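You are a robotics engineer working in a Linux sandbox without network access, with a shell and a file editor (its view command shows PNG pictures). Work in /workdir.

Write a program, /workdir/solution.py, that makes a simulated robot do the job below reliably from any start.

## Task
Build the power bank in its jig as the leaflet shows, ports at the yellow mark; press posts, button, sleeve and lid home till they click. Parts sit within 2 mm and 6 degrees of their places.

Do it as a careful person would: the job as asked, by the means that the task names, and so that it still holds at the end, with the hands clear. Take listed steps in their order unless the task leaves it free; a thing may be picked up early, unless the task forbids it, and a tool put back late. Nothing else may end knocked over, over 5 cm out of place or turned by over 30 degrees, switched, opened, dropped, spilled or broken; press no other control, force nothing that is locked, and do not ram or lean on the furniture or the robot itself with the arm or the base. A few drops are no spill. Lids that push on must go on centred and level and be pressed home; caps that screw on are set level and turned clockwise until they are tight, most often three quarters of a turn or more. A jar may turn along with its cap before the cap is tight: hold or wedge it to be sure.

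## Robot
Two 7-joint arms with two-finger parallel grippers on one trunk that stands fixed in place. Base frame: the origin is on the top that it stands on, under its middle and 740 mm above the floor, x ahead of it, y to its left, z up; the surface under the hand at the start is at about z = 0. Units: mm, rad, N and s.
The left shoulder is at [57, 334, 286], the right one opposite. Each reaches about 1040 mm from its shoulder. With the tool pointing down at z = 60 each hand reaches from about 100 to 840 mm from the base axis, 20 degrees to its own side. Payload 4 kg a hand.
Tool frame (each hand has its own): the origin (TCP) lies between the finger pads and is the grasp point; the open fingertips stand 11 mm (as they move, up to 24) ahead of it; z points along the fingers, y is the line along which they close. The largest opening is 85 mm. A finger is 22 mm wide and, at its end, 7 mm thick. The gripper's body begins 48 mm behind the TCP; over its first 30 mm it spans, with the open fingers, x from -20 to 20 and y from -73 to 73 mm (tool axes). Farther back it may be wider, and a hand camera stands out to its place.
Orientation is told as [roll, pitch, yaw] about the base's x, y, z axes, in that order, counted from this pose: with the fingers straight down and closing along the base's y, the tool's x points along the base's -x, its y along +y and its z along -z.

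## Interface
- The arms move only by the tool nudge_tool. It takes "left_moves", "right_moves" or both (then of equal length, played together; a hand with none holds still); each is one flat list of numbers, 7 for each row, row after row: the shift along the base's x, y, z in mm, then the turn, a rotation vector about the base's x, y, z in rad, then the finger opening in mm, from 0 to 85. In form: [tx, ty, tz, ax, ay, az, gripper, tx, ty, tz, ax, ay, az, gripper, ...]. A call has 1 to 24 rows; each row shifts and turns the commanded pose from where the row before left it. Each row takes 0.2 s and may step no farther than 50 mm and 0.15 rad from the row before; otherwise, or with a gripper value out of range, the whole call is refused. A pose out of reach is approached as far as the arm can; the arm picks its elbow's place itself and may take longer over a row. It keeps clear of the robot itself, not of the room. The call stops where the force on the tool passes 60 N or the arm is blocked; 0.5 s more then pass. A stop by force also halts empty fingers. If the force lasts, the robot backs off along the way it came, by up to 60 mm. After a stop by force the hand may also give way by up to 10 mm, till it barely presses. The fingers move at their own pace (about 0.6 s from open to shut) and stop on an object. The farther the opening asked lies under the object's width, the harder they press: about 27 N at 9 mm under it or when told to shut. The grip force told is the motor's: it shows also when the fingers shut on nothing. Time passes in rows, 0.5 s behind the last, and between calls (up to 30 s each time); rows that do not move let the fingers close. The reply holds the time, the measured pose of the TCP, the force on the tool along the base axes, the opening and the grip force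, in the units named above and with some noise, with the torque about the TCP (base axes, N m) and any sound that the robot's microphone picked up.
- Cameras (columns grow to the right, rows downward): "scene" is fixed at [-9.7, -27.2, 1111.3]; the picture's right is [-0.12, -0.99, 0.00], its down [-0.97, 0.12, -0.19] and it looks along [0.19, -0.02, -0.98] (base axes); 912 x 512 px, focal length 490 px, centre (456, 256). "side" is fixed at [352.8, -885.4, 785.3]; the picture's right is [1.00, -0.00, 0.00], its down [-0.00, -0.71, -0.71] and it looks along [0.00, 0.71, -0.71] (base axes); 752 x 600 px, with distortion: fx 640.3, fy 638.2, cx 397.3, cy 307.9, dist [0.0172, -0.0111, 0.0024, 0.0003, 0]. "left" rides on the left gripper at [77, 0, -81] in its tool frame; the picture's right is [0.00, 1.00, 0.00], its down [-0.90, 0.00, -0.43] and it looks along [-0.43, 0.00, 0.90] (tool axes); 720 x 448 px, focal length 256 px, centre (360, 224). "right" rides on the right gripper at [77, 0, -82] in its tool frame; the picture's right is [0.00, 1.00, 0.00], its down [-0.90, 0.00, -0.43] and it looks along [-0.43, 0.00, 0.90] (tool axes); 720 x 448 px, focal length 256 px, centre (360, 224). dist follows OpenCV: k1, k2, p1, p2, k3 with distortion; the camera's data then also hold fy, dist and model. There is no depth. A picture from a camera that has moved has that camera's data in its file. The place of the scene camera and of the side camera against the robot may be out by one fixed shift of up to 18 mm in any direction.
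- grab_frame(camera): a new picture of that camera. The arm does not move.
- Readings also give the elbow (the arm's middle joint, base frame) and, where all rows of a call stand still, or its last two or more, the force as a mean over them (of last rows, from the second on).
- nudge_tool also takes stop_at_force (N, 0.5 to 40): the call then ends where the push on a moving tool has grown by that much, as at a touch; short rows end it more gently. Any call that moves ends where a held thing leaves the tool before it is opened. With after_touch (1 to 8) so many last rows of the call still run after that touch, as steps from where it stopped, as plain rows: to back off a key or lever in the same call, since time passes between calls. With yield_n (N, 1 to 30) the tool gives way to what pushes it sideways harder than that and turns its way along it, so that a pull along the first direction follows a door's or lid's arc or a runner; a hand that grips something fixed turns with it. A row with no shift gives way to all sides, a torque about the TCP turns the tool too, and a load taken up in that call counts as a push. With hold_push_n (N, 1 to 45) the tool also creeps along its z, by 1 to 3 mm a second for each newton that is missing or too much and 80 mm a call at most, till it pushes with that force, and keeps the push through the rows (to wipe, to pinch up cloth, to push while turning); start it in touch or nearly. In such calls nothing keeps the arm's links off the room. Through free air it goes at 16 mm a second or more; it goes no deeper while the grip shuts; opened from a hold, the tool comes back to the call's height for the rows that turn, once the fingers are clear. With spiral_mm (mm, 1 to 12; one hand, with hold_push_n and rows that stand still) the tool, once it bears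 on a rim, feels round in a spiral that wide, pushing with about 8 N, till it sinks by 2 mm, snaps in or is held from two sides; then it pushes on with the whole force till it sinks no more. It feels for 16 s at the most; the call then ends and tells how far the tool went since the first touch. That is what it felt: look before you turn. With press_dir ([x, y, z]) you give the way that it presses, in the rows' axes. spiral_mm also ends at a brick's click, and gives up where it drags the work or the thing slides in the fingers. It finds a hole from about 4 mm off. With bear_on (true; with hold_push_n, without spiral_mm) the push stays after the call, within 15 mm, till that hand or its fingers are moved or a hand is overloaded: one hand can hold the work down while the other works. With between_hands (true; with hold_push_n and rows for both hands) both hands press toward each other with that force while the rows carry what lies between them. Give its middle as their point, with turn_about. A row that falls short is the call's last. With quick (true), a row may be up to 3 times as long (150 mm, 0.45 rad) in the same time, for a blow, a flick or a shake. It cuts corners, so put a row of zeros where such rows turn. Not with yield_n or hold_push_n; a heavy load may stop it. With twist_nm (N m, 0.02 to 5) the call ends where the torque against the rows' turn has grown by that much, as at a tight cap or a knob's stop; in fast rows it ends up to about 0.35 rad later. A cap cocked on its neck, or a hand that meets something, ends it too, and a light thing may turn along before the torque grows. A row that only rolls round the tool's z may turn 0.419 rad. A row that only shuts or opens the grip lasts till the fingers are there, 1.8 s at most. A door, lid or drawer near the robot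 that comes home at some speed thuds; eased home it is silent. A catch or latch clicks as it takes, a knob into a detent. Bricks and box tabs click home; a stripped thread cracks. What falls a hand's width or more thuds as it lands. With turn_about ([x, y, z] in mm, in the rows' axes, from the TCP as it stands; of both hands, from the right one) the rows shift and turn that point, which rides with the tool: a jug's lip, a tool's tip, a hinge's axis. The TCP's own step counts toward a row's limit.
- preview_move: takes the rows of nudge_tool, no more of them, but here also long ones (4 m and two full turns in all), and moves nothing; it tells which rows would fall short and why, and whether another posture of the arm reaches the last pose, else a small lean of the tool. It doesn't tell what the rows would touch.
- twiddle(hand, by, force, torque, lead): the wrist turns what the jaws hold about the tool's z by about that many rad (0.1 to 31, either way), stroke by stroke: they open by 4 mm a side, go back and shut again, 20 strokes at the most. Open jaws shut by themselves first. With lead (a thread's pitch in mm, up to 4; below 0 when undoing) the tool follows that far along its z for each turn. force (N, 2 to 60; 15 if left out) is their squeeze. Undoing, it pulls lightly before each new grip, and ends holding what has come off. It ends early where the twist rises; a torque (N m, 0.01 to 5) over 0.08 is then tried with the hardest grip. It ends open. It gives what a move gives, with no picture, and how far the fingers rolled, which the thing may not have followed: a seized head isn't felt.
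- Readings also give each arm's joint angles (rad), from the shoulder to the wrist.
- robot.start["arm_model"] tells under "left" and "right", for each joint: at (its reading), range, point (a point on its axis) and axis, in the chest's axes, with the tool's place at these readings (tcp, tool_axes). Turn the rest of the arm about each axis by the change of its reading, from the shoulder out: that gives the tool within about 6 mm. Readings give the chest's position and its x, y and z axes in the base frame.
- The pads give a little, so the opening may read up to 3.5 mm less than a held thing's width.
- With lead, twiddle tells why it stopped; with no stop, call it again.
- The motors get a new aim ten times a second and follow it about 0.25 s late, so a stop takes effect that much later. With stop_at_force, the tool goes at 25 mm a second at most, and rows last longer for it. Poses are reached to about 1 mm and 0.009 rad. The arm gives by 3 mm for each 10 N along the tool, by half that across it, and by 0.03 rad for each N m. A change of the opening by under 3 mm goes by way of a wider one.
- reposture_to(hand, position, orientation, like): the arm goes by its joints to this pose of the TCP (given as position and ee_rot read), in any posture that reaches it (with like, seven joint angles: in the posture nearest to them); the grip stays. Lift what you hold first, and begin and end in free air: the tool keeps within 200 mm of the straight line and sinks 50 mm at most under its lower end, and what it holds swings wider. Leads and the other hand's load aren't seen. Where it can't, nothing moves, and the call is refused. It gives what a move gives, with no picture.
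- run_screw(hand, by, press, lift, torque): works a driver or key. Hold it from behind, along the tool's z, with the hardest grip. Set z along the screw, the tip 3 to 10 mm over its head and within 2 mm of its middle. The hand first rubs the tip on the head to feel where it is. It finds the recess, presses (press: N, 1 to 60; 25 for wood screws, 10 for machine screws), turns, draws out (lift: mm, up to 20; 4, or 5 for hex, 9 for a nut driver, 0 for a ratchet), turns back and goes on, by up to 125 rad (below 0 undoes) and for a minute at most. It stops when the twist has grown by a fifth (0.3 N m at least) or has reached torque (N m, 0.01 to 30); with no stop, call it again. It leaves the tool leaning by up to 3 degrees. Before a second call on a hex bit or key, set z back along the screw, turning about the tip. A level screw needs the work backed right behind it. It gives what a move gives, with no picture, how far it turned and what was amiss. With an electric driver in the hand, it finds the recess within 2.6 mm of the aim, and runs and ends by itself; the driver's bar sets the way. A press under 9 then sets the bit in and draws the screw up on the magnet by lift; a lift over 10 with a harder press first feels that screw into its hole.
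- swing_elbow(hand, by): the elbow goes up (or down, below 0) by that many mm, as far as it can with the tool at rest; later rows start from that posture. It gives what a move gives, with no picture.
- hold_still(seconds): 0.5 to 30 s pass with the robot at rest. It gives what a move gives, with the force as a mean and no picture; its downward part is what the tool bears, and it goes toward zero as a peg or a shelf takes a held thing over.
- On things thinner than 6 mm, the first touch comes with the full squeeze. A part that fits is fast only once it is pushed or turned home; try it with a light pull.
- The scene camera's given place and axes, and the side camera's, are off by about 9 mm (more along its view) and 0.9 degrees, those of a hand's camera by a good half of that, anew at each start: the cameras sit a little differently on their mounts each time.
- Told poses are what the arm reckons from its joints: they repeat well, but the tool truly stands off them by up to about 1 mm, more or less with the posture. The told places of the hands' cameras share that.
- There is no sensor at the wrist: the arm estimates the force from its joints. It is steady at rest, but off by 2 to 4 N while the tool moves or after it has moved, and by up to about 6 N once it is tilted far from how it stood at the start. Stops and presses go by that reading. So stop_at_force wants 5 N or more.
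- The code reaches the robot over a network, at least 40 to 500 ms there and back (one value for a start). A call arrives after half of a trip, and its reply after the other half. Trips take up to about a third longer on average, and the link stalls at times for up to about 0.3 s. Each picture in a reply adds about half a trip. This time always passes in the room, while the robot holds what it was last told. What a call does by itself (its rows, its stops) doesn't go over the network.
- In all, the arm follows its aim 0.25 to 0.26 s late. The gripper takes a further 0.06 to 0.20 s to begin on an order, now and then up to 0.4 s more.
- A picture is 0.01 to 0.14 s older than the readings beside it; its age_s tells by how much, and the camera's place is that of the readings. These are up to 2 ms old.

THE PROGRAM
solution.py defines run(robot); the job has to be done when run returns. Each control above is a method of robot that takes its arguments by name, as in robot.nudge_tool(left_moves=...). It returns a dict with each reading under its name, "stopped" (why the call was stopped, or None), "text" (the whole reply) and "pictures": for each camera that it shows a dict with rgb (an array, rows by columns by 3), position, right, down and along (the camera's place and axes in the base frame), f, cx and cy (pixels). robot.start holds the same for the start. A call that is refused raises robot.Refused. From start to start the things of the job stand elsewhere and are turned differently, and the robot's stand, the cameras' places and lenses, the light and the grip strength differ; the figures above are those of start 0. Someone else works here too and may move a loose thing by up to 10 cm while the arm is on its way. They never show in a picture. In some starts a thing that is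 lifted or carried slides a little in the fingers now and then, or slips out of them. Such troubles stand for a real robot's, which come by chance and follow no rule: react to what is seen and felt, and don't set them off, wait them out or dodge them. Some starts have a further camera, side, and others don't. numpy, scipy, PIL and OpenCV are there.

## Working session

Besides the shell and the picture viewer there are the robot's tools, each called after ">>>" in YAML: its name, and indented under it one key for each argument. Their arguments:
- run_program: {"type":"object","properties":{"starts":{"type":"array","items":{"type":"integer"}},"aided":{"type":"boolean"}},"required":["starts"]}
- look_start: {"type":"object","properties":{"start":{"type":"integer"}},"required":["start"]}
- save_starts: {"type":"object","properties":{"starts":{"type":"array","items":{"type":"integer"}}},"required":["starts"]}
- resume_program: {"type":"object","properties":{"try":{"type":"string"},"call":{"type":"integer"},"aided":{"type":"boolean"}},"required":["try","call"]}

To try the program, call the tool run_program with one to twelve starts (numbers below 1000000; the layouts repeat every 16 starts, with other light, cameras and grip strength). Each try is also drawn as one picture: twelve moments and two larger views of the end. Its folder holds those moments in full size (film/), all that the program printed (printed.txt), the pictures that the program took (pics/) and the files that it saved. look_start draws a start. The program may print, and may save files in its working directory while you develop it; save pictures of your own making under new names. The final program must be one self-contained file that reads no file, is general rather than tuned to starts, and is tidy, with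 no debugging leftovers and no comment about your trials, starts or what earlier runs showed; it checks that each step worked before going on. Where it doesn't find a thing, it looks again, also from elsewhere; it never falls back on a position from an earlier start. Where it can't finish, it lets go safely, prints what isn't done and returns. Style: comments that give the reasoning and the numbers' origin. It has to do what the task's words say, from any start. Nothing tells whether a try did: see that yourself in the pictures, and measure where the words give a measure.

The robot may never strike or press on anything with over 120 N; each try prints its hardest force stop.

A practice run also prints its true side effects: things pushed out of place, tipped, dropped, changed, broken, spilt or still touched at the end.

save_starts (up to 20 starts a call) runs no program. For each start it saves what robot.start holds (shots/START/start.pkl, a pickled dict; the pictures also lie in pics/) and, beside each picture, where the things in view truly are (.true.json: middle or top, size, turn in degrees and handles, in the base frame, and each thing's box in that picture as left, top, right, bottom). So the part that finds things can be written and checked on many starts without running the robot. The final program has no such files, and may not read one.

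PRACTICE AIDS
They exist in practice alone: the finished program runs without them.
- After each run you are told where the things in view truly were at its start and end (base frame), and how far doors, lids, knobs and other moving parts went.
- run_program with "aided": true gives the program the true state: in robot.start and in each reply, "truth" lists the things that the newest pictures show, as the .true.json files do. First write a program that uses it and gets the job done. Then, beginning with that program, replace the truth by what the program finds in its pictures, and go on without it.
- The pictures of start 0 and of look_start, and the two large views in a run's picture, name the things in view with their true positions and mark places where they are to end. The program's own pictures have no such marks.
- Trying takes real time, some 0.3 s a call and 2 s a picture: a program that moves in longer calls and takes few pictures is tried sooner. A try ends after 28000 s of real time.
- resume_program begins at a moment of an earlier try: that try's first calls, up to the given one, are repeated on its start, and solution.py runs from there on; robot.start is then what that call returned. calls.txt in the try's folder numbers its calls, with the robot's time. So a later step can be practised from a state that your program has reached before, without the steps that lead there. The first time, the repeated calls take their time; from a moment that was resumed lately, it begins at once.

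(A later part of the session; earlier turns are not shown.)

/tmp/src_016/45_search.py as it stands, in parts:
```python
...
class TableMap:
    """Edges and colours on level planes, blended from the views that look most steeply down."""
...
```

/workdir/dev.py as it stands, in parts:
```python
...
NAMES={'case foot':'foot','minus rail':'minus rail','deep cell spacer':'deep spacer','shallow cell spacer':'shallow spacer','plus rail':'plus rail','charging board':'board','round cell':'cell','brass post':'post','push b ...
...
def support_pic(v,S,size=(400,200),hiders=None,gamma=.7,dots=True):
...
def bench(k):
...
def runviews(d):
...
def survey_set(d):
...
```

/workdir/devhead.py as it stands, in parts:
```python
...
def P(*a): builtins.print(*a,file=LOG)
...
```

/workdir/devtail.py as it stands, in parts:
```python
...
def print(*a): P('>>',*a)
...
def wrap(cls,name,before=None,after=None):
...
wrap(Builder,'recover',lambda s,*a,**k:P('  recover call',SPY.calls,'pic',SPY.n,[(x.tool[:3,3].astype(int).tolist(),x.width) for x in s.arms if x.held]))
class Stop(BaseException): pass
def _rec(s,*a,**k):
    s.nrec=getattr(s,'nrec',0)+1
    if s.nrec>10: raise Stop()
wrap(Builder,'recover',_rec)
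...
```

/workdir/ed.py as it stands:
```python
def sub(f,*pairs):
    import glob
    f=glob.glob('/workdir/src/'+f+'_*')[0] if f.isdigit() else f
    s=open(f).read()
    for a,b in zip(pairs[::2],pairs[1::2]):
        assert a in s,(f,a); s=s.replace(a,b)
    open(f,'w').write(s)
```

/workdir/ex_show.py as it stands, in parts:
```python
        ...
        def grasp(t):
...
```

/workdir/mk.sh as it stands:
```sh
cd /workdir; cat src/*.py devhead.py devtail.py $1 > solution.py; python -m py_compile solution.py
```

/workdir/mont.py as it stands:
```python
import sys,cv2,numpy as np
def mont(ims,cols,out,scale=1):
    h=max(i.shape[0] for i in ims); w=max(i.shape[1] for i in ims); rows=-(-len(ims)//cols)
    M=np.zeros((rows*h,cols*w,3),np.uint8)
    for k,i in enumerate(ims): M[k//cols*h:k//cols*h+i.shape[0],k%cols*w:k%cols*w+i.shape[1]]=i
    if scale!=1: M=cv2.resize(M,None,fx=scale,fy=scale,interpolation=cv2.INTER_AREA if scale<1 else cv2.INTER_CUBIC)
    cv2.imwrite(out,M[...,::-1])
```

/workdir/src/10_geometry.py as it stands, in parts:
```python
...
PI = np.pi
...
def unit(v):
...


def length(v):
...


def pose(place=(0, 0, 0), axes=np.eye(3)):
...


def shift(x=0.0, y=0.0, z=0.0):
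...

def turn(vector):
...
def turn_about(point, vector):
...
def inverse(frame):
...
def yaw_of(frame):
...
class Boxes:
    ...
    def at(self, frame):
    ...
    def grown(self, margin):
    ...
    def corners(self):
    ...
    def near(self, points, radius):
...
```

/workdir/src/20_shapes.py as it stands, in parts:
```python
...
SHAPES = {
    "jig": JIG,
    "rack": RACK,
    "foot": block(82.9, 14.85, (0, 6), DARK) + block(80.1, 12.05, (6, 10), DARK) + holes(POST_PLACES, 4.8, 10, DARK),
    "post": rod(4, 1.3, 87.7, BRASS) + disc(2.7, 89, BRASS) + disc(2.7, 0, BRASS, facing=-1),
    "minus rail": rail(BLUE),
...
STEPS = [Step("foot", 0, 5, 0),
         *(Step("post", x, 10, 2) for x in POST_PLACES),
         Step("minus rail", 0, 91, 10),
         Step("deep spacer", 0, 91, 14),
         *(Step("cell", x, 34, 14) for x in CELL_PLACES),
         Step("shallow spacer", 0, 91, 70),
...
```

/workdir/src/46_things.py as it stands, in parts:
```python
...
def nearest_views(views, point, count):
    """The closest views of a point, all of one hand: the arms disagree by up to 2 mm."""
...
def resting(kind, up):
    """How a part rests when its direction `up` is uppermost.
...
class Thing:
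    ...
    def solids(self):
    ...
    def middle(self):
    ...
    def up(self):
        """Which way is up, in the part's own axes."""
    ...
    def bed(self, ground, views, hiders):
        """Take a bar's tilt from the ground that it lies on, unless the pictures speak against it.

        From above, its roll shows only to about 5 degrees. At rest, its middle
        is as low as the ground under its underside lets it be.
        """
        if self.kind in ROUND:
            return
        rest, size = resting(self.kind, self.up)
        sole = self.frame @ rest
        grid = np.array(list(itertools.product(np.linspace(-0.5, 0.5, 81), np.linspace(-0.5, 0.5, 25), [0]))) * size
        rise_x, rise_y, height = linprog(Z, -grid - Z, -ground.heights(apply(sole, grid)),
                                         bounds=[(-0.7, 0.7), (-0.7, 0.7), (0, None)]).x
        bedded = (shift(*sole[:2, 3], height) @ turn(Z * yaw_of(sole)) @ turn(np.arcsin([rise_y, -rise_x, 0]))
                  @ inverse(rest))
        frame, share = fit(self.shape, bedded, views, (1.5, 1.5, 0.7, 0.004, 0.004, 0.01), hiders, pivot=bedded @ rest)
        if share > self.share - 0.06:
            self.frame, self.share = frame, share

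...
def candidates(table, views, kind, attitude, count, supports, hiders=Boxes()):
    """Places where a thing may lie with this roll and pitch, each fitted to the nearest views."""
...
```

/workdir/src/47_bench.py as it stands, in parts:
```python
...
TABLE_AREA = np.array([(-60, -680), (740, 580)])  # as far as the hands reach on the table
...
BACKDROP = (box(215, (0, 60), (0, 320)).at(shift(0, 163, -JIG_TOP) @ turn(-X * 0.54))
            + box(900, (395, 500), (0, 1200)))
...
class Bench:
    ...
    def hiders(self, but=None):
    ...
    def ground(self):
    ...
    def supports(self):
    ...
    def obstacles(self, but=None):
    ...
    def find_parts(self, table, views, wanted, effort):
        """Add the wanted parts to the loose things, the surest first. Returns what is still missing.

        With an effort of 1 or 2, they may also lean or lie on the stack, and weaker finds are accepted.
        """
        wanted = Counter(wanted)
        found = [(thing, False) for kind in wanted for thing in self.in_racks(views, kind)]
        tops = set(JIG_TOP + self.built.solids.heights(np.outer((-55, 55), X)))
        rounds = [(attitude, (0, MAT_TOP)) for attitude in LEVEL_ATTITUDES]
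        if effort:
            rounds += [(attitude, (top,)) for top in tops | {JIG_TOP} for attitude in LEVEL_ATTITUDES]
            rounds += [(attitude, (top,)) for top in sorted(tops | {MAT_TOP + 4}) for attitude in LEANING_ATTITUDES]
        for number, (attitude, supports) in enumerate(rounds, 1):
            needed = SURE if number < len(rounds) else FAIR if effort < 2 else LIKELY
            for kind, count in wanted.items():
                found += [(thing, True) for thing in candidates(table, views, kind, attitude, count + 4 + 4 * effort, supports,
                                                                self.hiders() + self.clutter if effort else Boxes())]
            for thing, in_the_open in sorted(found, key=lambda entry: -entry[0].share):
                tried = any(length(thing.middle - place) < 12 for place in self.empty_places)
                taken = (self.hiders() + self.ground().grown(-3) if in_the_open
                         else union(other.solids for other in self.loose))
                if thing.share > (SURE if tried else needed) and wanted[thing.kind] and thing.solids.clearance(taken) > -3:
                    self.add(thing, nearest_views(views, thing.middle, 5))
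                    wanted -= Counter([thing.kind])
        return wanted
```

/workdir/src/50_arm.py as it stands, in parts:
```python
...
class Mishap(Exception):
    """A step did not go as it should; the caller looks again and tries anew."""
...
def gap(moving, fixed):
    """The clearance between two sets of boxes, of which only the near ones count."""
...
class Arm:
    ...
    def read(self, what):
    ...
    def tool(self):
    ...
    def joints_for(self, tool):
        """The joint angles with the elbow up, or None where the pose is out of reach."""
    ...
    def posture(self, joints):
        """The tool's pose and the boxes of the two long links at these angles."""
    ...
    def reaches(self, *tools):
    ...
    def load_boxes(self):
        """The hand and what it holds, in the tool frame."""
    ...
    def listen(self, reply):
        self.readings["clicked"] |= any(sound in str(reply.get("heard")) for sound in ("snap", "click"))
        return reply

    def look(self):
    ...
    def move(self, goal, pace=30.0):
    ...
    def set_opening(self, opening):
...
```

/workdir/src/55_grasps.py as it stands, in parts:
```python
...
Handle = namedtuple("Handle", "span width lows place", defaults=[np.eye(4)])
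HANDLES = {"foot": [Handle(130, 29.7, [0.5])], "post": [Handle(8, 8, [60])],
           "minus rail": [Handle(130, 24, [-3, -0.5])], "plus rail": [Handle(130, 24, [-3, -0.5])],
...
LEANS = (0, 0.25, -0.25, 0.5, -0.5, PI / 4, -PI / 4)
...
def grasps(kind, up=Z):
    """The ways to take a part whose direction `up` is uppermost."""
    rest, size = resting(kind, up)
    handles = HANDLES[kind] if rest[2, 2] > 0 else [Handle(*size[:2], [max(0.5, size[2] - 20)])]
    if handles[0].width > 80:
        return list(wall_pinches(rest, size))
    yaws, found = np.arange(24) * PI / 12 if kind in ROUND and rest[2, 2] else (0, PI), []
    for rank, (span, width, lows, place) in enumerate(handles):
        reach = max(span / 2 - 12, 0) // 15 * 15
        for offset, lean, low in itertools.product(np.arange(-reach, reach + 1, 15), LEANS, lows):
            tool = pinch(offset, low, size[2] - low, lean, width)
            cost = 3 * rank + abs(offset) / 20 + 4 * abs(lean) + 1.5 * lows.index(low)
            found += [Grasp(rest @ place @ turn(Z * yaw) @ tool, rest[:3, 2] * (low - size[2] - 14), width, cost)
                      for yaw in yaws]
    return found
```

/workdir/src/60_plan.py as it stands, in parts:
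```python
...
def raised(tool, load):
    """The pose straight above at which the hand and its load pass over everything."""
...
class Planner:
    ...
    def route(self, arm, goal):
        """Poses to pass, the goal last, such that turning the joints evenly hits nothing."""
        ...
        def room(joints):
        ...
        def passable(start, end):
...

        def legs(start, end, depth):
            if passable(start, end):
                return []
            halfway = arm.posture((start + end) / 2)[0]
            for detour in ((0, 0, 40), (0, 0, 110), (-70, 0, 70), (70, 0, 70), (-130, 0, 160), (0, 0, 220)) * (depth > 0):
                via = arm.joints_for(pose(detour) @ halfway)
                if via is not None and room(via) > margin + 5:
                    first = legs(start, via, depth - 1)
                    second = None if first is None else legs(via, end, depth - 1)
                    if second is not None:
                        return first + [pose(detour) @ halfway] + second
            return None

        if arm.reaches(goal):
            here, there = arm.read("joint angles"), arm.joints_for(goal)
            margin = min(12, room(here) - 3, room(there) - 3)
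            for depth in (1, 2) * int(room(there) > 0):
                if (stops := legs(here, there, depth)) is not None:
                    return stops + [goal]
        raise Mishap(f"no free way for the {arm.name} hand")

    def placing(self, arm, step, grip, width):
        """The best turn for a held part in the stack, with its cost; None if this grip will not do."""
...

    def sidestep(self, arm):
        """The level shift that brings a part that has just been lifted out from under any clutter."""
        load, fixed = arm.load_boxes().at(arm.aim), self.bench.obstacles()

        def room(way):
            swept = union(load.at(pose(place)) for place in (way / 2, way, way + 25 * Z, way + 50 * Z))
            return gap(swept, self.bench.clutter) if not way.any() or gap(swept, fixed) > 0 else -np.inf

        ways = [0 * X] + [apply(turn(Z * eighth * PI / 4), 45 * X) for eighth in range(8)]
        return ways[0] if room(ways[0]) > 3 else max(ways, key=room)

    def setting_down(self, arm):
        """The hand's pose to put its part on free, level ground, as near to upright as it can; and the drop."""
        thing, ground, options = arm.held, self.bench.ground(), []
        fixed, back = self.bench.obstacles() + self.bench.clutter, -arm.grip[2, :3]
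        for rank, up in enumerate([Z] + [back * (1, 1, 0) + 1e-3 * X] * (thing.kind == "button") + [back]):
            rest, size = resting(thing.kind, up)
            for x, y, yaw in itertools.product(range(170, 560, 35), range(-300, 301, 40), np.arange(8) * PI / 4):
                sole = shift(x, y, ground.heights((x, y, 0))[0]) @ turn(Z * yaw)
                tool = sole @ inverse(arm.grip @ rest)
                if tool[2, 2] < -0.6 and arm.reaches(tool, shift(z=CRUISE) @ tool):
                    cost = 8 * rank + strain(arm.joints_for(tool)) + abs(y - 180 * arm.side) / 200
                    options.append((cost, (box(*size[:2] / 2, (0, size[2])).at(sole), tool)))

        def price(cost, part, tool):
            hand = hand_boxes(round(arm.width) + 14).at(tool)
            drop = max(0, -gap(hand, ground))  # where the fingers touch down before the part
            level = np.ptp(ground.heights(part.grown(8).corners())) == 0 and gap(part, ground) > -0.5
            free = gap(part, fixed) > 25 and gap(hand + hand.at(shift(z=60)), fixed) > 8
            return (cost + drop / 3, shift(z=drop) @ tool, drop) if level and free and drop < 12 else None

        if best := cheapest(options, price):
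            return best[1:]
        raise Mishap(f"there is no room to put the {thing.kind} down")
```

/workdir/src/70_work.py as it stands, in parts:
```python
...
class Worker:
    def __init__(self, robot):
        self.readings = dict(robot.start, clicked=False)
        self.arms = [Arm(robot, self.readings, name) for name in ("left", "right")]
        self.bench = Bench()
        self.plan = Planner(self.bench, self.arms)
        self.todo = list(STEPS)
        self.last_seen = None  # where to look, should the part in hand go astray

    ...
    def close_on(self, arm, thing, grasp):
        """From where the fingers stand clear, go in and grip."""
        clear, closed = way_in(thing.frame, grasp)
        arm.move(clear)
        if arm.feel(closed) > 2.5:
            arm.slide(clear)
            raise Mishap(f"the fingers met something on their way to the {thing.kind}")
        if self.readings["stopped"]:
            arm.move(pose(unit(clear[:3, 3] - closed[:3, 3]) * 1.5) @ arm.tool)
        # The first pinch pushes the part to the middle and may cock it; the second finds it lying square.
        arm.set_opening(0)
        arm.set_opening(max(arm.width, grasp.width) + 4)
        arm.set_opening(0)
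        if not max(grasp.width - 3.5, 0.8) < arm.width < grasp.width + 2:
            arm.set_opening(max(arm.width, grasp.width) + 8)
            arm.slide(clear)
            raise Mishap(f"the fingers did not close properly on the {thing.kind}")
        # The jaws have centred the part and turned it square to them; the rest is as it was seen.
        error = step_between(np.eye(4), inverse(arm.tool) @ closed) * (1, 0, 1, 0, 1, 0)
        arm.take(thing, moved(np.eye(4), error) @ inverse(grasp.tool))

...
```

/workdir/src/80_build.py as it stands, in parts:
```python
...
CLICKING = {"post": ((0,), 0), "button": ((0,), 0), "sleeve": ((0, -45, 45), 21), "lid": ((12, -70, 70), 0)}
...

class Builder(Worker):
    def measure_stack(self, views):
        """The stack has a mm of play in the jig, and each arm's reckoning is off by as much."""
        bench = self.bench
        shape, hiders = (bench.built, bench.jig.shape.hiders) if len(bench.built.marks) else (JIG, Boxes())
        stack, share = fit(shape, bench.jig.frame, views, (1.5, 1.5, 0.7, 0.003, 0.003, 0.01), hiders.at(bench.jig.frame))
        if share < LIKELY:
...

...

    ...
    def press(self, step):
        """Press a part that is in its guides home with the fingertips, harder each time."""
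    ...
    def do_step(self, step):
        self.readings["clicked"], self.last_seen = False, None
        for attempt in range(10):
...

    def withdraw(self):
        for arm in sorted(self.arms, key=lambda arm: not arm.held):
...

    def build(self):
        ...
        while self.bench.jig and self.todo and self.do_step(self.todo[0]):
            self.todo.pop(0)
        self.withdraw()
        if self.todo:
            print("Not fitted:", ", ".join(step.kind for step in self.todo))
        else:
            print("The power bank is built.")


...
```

View /workdir/runs/018_start49/film.png

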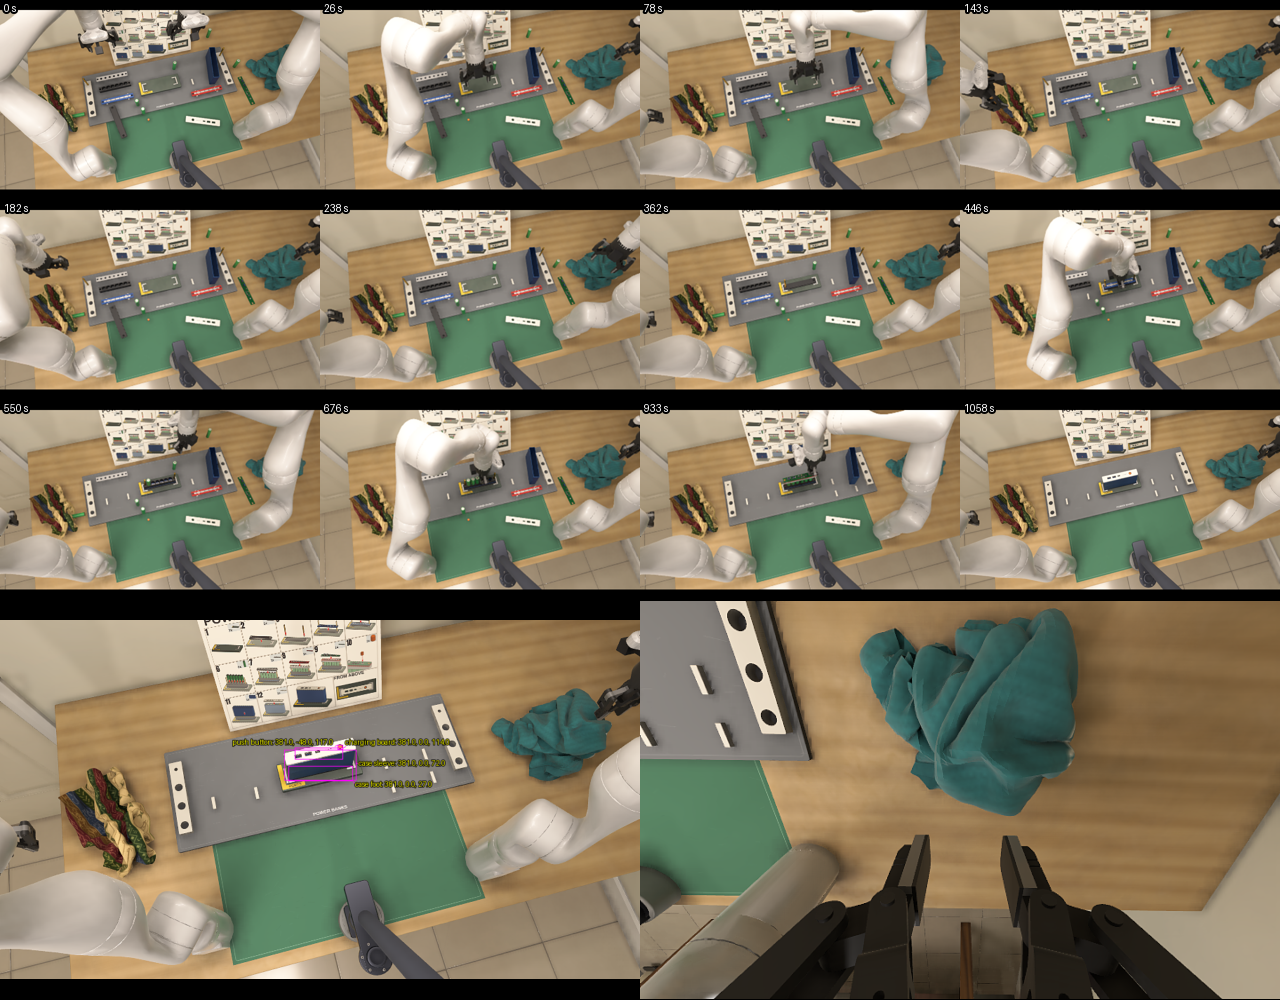

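```bash
cd /workdir && cat > /tmp/m1.py <<'EOF'
def show(B,tag): r=B.readings; P(tag,r['clock'],r['right_position'],r['right_ee_rot'],r['right_wrist_force'],r['right_ft_torque'],r['right_grip_width'],r.get('heard'),r['stopped'])
def main(B):
    a=B.arms[1]; a.opening=0; show(B,'start'); P(B.readings['text'])
    a.look(); P([(t['name'],t['centre'],t['tilt']) for t in SPY.truth if t['name'] in('case sleeve','case foot','push button','charging board')])
    a.set_opening(38); show(B,'open')
    a.move(shift(z=25)@a.aim,10); show(B,'up'); P(B.readings['text'])
    a.move(shift(z=25)@a.aim); show(B,'up'); a.look()
    P([(t['name'],t['centre'],t['tilt']) for t in SPY.truth if t['name'] in('case sleeve','case foot','push button','charging board')])
    B.bench.stack=shift(381,0,22)@turn(-Z*PI/2); B.bench.jig=Thing('jig',B.bench.stack); B.todo=STEPS[-2:]
    try: B.press(STEPS[-2])
    finally: show(B,'pressed')
EOF
sh mk.sh /tmp/m1.py; python - <<'EOF'
from dev import *
V,S=runviews('018_start49')
s=[s for s in S if s['what']=='step'][-2]; t=[Thing(k,f) for k,f,q in s['loose'] if k=='sleeve'][0]; print(t.frame)
ims=[support_pic(V[i],t.shape.at(t.frame),(500,330)) for i in (175,176)]
for s in S:
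    if s['what']=='grip' and s['n']==179: v=V[178]; ims.append(support_pic(v,t.shape.at(v.tool@s['arms']['right']['grip']),(500,330))); print(s['arms']['right']['grip'])
mont(ims,3,'/tmp/a.png')
EOF
```

```text
[[  -0.98   -0.19    0.04  397.37]
 [   0.19   -0.95    0.24 -301.21]
 [  -0.      0.25    0.97    7.77]
 [   0.      0.      0.      1.  ]]
[[-1.   -0.    0.   -0.01]
 [-0.    1.   -0.   -0.32]
 [-0.   -0.   -1.   85.25]
 [ 0.    0.    0.    1.  ]]
```

>>> resume_program:
  try: "018_start49"
  call: 669
  aided: true

```text
start 49: the program ran to its end; ended at 1005 s after 10 calls; force stops 0; side effects: none; picture: runs/019_start49/film.png
truly, at the start (base frame, mm): case foot middle [244.0, 241.0, 12.0], turned 10.0 degrees; minus rail middle [357.0, 222.0, 17.0], turned -90.0 degrees; deep cell spacer middle [423.0, 222.0, 18.0], turned -90.0 degrees; shallow cell spacer middle [482.0, 228.0, 14.0], turned 89.0 degrees; plus rail middle [291.0, -222.0, 17.0], turned -90.0 degrees; charging board middle [249.0, -426.0, 6.0], turned -176.0 degrees; round cell middle [259.0, 112.0, 42.0], turned 124.0 degrees; round cell middle [322.0, 425.0, 9.0], turned 179.0 degrees; round cell middle [305.0, 131.0, 42.0], turned -81.0 degrees; round cell middle [393.0, -415.0, 34.0], turned 152.0 degrees; round cell middle [607.0, -335.0, 34.0], turned -157.0 degrees; round cell middle [455.0, -96.0, 42.0], turned 171.0 degrees; brass post middle [465.0, 352.0, 53.0], turned -90.0 degrees; brass post middle [465.0, -352.0, 53.0], turned -90.0 degrees; push button middle [219.0, 97.0, 5.0], turned 147.0 degrees; case sleeve middle [402.0, -280.0, 52.0], turned -11.0 degrees
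truly, at the end (base frame, mm): case foot middle [381.0, 0.0, 27.0], turned 90.0 degrees; minus rail middle [381.0, 0.0, 34.0], turned -90.0 degrees; deep cell spacer middle [381.0, 1.0, 46.0], turned -90.0 degrees; shallow cell spacer middle [381.0, 1.0, 97.0], turned 90.0 degrees; plus rail middle [381.0, 0.0, 106.0], turned -90.0 degrees; charging board middle [381.0, 0.0, 114.0], turned -90.0 degrees; round cell middle [381.0, -32.0, 70.0], turned 79.0 degrees; round cell middle [381.0, -54.0, 70.0], turned 167.0 degrees; round cell middle [381.0, -10.0, 70.0], turned -126.0 degrees; round cell middle [380.0, 56.0, 70.0], turned -103.0 degrees; round cell middle [381.0, 12.0, 70.0], turned -67.0 degrees; round cell middle [381.0, 34.0, 70.0], turned -129.0 degrees; brass post middle [381.0, 73.0, 69.0], turned 180.0 degrees; brass post middle [381.0, -73.0, 69.0], turned 0.0 degrees; push button middle [381.0, -48.0, 117.0], turned 164.0 degrees; case sleeve middle [381.0, 0.0, 72.0], turned 90.0 degrees
```

View /tmp/a.png

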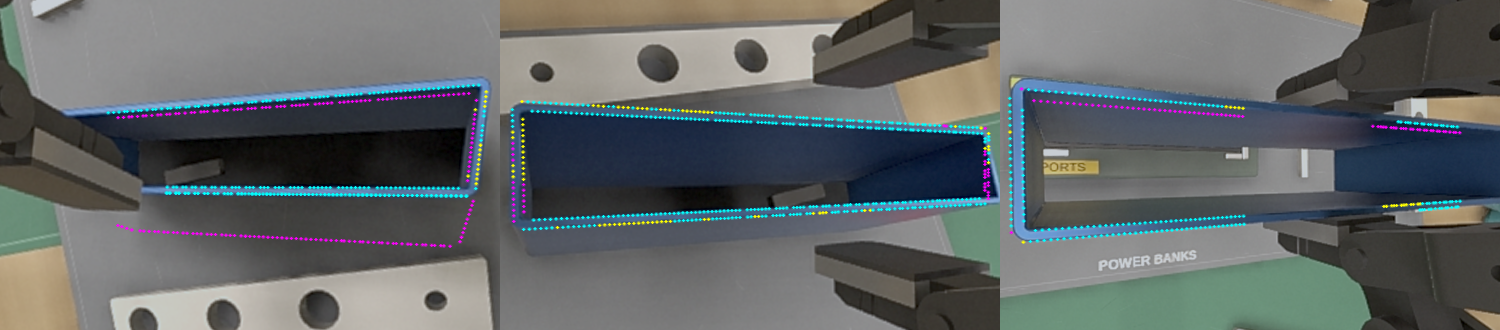

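```bash
cd /workdir && cut -c1-330 runs/019_start49/log.txt | grep -v 'joint\|elbow\|chest\|^left'
```

```text
start 994.4 [381.3, 0.5, 108.1] [0.0, -0.004, -1.565] [0.0, 0.0, -1.8] [0.26, -0.04, 0.13] 30.0 snap stopped in row 12 (right hand): the force on the tool changed by as much as was asked; the commanded pose now lies on the row's line, as far along as the tool got
clock: 994.4
right_position: [381.3, 0.5, 108.1]
right_ee_rot: [0.0, -0.004, -1.565]
right_wrist_force: [0.0, 0.0, -1.8]
right_ft_torque: [0.26, -0.04, 0.13]
right_grip_width: 30.0
right_grasp_force: 36.7
heard: snap
stopped in row 12 (right hand): the force on the tool changed by as much as was asked; the commanded pose now lies on the row's line, as far along as the tool got
[('case foot', [381.0, 0.0, 27.0], 0), ('charging board', [381.0, 0.0, 114.0], 0), ('push button', [382.0, -48.0, 117.0], 0), ('case sleeve', [381.0, 0.0, 72.0], 1)]
   !heard pop
open 995.7 [381.4, 0.7, 108.1] [-0.002, -0.012, -1.565] [1.1, -0.1, -0.9] [-0.01, 0.13, 0.21] 38.4 pop None
up 996.9 [381.6, 0.3, 133.7] [-0.002, -0.01, -1.565] [-0.3, 1.0, -0.1] [-0.14, -0.05, -0.03] 38.4 pop None
clock: 996.9
right_position: [381.6, 0.3, 133.7]
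right_ee_rot: [-0.002, -0.01, -1.565]
right_wrist_force: [-0.3, 1.0, -0.1]
right_ft_torque: [-0.14, -0.05, -0.03]
right_grip_width: 38.4
right_grasp_force: 0.1
up 997.7 [381.5, 0.6, 158.6] [0.0, -0.01, -1.565] [1.4, 0.0, -0.4] [0.08, 0.21, 0.0] 38.4 pop None
[('case foot', [381.0, 0.0, 27.0], 0), ('charging board', [381.0, 0.0, 114.0], 0), ('push button', [381.0, -48.0, 117.0], 0), ('case sleeve', [381.0, 0.0, 72.0], 0)]
  PRESS call 5
   !heard snap
pressed 1004.8 [381.1, -0.3, 158.1] [0.0, -0.005, -1.571] [0.7, 0.6, -0.4] [-0.15, 0.04, 0.04] 21.2 snap None
end t=1004 real=22 cpu=1
```

```bash
cd /workdir && cat >> dev.py <<'EOF'
def restore(d,n):
    """bench, arms and planner as they were at picture n of a run"""
    V,S=runviews(d); s=[s for s in S if s['n']<=n+1][-1]; B=Bench(); B.jig=Thing('jig',s['jig']); B.stack=s['stack']; B.racks=[Thing('rack',r) for r in s['racks']]; B.loose=[Thing(k,f) for k,f,q in s['loose']]
    for st in STEPS[:len(STEPS)-s['todo']]: B.built+=SHAPES[st.kind].at(shift(st.x,0,st.seat))
    R=dict(V[n].read); A=[Arm(None,R,h) for h in('left','right')]
    for a in A:
        x=s['arms'][a.name]; a.grip=x['grip']; a.held=x['held'] and Thing(x['held'],a.tool@a.grip)
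    return V,B,A,Planner(B,A),STEPS[len(STEPS)-s['todo']]
EOF
python - <<'EOF'
from dev import *
V,B,A,PL,st=restore('018_start57',80); a=A[0]
c,place=PL.placing(a,st,a.grip,a.width); goal=raised(B.stack@place@inverse(a.grip),a.load_boxes())
h,t=a.read('joint angles'),a.joints_for(goal); print(h,t,a.joints_for(a.tool))
for s in np.linspace(0,1,11):
    tool,l=a.posture(h+s*(t-h)); print('%.1f'%s,tool[:3,3],'%.2f'%yaw_of(tool),'%.0f %.0f'%(gap(a.load_boxes().at(tool),B.obstacles()),gap(l[1:],B.obstacles())))
print(BACKDROP.at(B.jig.frame).corners()[0])
EOF
```

```text
[ 0.04  0.76  0.04  1.22 -0.03  1.17 -1.98] [0.8  0.51 0.   1.68 0.   0.95 0.77] [ 0.02  0.76  0.    1.22 -0.    1.17 -2.01]
0.0 [637.38 320.22 159.19] 1.99 16 1000
0.1 [624.32 276.35 159.66] 1.63 -24 1000
0.2 [607.68 234.43 160.01] 1.28 -8 1000
0.3 [587.71 194.8  160.24] 0.92 -7 1000
0.4 [564.66 157.73 160.35] 0.57 -22 1000
0.5 [538.82 123.49 160.35] 0.21 -5 1000
0.6 [510.53  92.31 160.22] -0.14 19 1000
0.7 [480.1   64.36 159.97] -0.50 49 1000
0.8 [447.9   39.82 159.61] -0.86 89 1000
0.9 [414.28  18.8  159.12] -1.21 108 1000
1.0 [379.63   1.38 158.51] -1.57 107 1000
[[ 542.14  216.57   -0.01]
 [ 706.66  216.9   274.46]
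 [ 593.6   216.67  -30.85]
 [ 758.12  217.01  243.61]
 [ 543.01 -213.43   -0.  ]
 [ 707.53 -213.09  274.46]
 [ 594.47 -213.33  -30.85]
 [ 759.   -212.99  243.62]]
```

```bash
cd /workdir && python - <<'EOF'
from ed import sub
s=open('src/60_plan.py').read()
a=s.index('        def legs(start'); b=s.index('        raise Mishap(f"no free way')
s=s[:a]+'''        def vias():
            for detour, share in itertools.product(DETOURS, (0.5, 0, 1, 0.25, 0.75)):
                via = pose(detour) @ arm.posture(here + share * (there - here))[0]
                if (joints := arm.joints_for(via)) is not None and room(joints) > margin + 5:
                    yield via, joints

        if arm.reaches(goal):
            here, there = arm.read("joint angles"), arm.joints_for(goal)
            margin = min(12, room(here) - 3, room(there) - 3)
            if room(there) > 0 and passable(here, there):
                return [goal]
            ways, unreached = [([], here)], dict(enumerate(vias() if room(there) > 0 else ()))
            for stops, start in ways:  # breadth first: the list grows on the way
                for number, (via, joints) in list(unreached.items()):
                    if passable(start, joints):
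                        if passable(joints, there):
                            return stops + [via, goal]
                        ways.append((stops + [via], unreached.pop(number)[1]))
'''+s[b:]
s=s.replace('''
Pick = ''','''DETOURS = ((0, 0, 40), (0, 0, 110), (-70, 0, 70), (70, 0, 70), (-150, 0, 20), (-130, 0, 160), (0, 0, 220))

Pick = ''',1)
a=s.index('    def sidestep'); b=s.index('    def setting_down')
s=s[:a]+'''    def sidestep(self, arm):
        """The shift that draws a part lengthwise from under any clutter, which it would else lift along."""
        load, fixed = arm.load_boxes().at(arm.aim), self.bench.obstacles()
        close = self.bench.clutter.near(arm.held.shape.solids.at(arm.aim @ arm.grip).corners(), 25).middles
        along = unit(np.cross(arm.aim[:3, 1], Z))
        along *= np.sign(((arm.aim[:3, 3] - close) @ along).sum())
        for distance, rise in itertools.product((70, 45), (0, 15, 40)):
            way = distance * along + rise * Z
            if all(gap(load.at(pose(way * share)), fixed) > 0 for share in (0.25, 0.5, 0.75, 1)):
                return way
        return 0 * along

'''+s[b:]
open('src/60_plan.py','w').write(s)
sub('55','''        reach = max(span / 2 - 12, 0) // 15 * 15
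        for offset, lean, low in itertools.product(np.arange(-reach, reach + 1, 15), LEANS, lows):''','''        reach = max(span / 2 - 11, 0)
        offsets = np.linspace(-reach, reach, 2 * int(np.ceil(reach / 15)) + 1)
        for offset, lean, low in itertools.product(offsets, LEANS, lows):''','Handle(130','Handle(112')
sub('46','''        rest, size = resting(self.kind, self.up)
        sole = self.frame @ rest
''','''        rest, size = resting(self.kind, self.up)
        top = self.frame @ rest @ shift(z=size[2])  # it is the top that the pictures place well
        sole = shift(*top[:2, 3]) @ turn(Z * yaw_of(top))
''','''        bedded = (shift(*sole[:2, 3], height) @ turn(Z * yaw_of(sole)) @ turn(np.arcsin([rise_y, -rise_x, 0]))
                  @ inverse(rest))
''','''        bedded = (sole @ shift(z=height) @ turn_about(Z * size[2], np.arcsin([rise_y, -rise_x, 0])) @ inverse(rest))
''','bedded = (sole @ shift(z=height) @ turn_about(Z * size[2], np.arcsin([rise_y, -rise_x, 0])) @ inverse(rest))','bedded = sole @ shift(z=height) @ turn_about(Z * size[2], np.arcsin([rise_y, -rise_x, 0])) @ inverse(rest)')
sub('50','''        self.readings["clicked"] |= any(sound in str(reply.get("heard")) for sound in ("snap", "click"))
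''','''        """A catch snaps as it takes, and pops if it springs open again."""
        heard = str(reply.get("heard"))
        self.readings["snaps"] += heard.count("snap") + heard.count("click")
        self.readings["pops"] += heard.count("pop")
''')
sub('70','dict(robot.start, clicked=False)','dict(robot.start, snaps=0, pops=0)')
sub('80','self.readings["clicked"], self.last_seen = False, None','self.readings["snaps"], self.last_seen = 0, None','self.readings["clicked"]','self.clicked',
'''class Builder(Worker):
''','''class Builder(Worker):
    @property
    def clicked(self):
        return self.readings["snaps"] > 0

''',
'''    def withdraw(self):''','''    def secure(self):
        """After a pop, press the parts that click again, the newest first. Returns whether all catches hold."""
        for step in reversed(STEPS[:len(STEPS) - len(self.todo)]):
            if self.readings["pops"] > 0 and step.kind in CLICKING:
                self.readings["snaps"] = 0
                with contextlib.suppress(Mishap):
                    self.press(step)
                self.readings["pops"] -= self.readings["snaps"]
        return self.readings["pops"] <= 0

    def withdraw(self):''',
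'''            self.todo.pop(0)
        self.withdraw()
''','''            self.todo.pop(0)
            self.secure()
        self.withdraw()
''')
EOF
python - <<'EOF'
from dev import *
V,B,A,PL,st=restore('018_start57',80); a=A[0]
c,place=PL.placing(a,st,a.grip,a.width); goal=raised(B.stack@place@inverse(a.grip),a.load_boxes()); t0=time.time()
print([p[:3,3] for p in PL.route(a,goal)],time.time()-t0)
ims=[]
for d,kind in (('018_start49','sleeve'),('018_start57','board'),('018_start63','sleeve')):
    V,B=survey_set(d); M=TableMap(V,*TABLE_AREA); B.loose=[t for t in B.loose if t.kind!=kind]
    x=[t for v in V for t in v.truth if NAMES[t['name']]==kind][0]; print(x['centre'],x['tilt'])
    for t in candidates(M,V,kind,(0,0),5,(0,8)):
        N=nearest_views(V,t.middle,5); o=(t.middle.round(1),t.up.round(2),round(t.share,2)); t.bed(B.supports(),N,B.hiders()); print(*o,'->',t.middle.round(1),t.up.round(2),round(t.share,2))
        if length(t.middle-x['centre'])<20: ims+=[support_pic(v,t.shape.at(t.frame),(310,170)) for v in N]
mont(ims,5,'/tmp/a.png')
EOF
```

```text
[array([567.38, 320.22, 229.19]), array([379.63,   1.38, 158.51])] 0.08040404319763184
[402.0, -280.0, 52.0] 0
[ 401.9 -279.7   51.6] [0. 0. 1.] 0.7 -> [ 401.9 -279.7   51.6] [0. 0. 1.] 0.7
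[ 393.5 -306.2   51.4] [-0.  0.  1.] 0.28 -> [ 393.5 -306.2   51.4] [-0.  0.  1.] 0.28
[ 405.7 -252.1   51.7] [-0. -0.  1.] 0.24 -> [ 405.6 -252.1   51.7] [-0. -0.  1.] 0.24
[234.0, -24.0, 12.0] 6
[173.7 208.4   4.1] [-0.01 -0.25  0.97] 0.22 -> [175.8 208.6   6.2] [-0. -0.  1.] 0.31
[234.  -22.4  12.2] [-0.05  0.07  1.  ] 0.39 -> [233.9 -22.7  12.5] [-0.06  0.08  0.99] 0.39
[175.  192.2   4.3] [-0.01 -0.27  0.96] 0.18 -> [178.9 191.4   6.9] [-0.  0.  1.] 0.21
[244.0, -71.0, 51.0] 5
[243.5 -71.7  51.6] [ 0.08 -0.06  1.  ] 0.55 -> [243.  -71.6  51.6] [ 0.08 -0.05  1.  ] 0.53
[254.2 -93.3  51.9] [0.08 0.03 1.  ] 0.16 -> [256.4 -95.8  52.8] [ 0.08 -0.05  1.  ] 0.18
```

View /tmp/a.png

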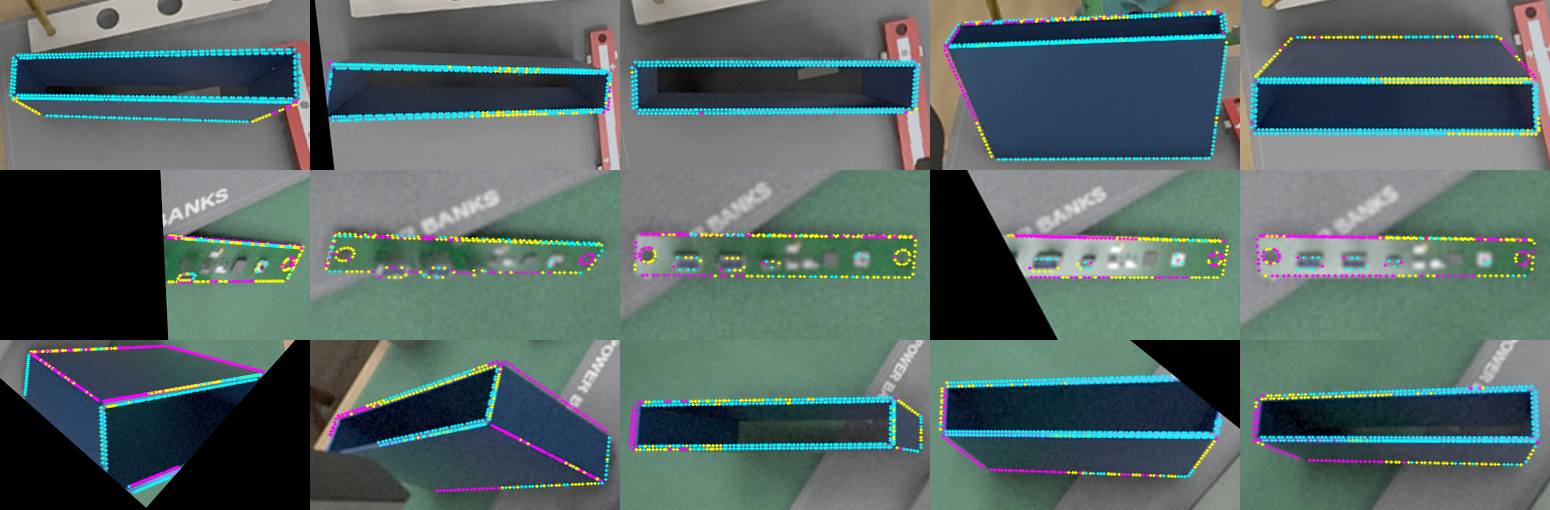

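```bash
cd /workdir && python - <<'EOF'
from ed import sub
sub('47','self.hiders() + self.ground().grown(-3) if','self.hiders() + self.ground()[:2].grown(-3) if')
sub('80','''press the parts that click again, the newest first. Returns whether all catches hold."""''','''press the parts that click again, the newest first."""''',
'''        return self.readings["pops"] <= 0
''','',
'''        else:
            print("The power bank''','''        elif self.readings["pops"] > 0:
            print("All parts are fitted, but a catch has sprung open and does not take again.")
        else:
            print("The power bank''')
sub('70','''            arm.set_opening(max(arm.width, grasp.width) + 8)
''','''            self.bench.empty_places += [thing.middle] * (arm.width < 0.8)
            arm.set_opening(max(arm.width, grasp.width) + 8)
''')
sub('/workdir/devtail.py','s.nrec>10','s.nrec>MAXREC','class Stop','MAXREC=14\nclass Stop')
EOF
cat > drops.py <<'EOF'
MAXREC=40; DROP={}
def _plan(s,st):
    if 'rng' not in DROP: DROP['rng']=np.random.default_rng(int(abs(sum(SPY.r.start['left_position'])*1000+SPY.r.start['pictures']['left']['f']*977)))
    r=DROP['rng']; DROP['at']=int(r.choice([0,1,2,2,3,3,4])) if r.random()<(.3 if st.kind=='cell' else .6) else -1; DROP['n']=None; DROP['m']=0
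wrap(Builder,'do_step',_plan)
def _thr(s,*a): DROP['n']=0
wrap(Builder,'thread',_thr)
def _drop(s,a,*x,**k):
    if DROP.get('n') is None: return
    if DROP['n']==DROP['at']:
        DROP['at']=-1; P('  DROP at',DROP['n'],'call',SPY.calls); a.set_opening(a.width+8); a.set_opening(0)
    DROP['n']+=1
wrap(Worker,'measure_grip',_drop); wrap(Builder,'seat',_drop)
def _cap(s,*a):
    DROP['m']+=1
    if DROP['m']>4: raise Stop()
wrap(Builder,'recover',_cap)
EOF
sh mk.sh drops.py
```

```text
(no output)
```

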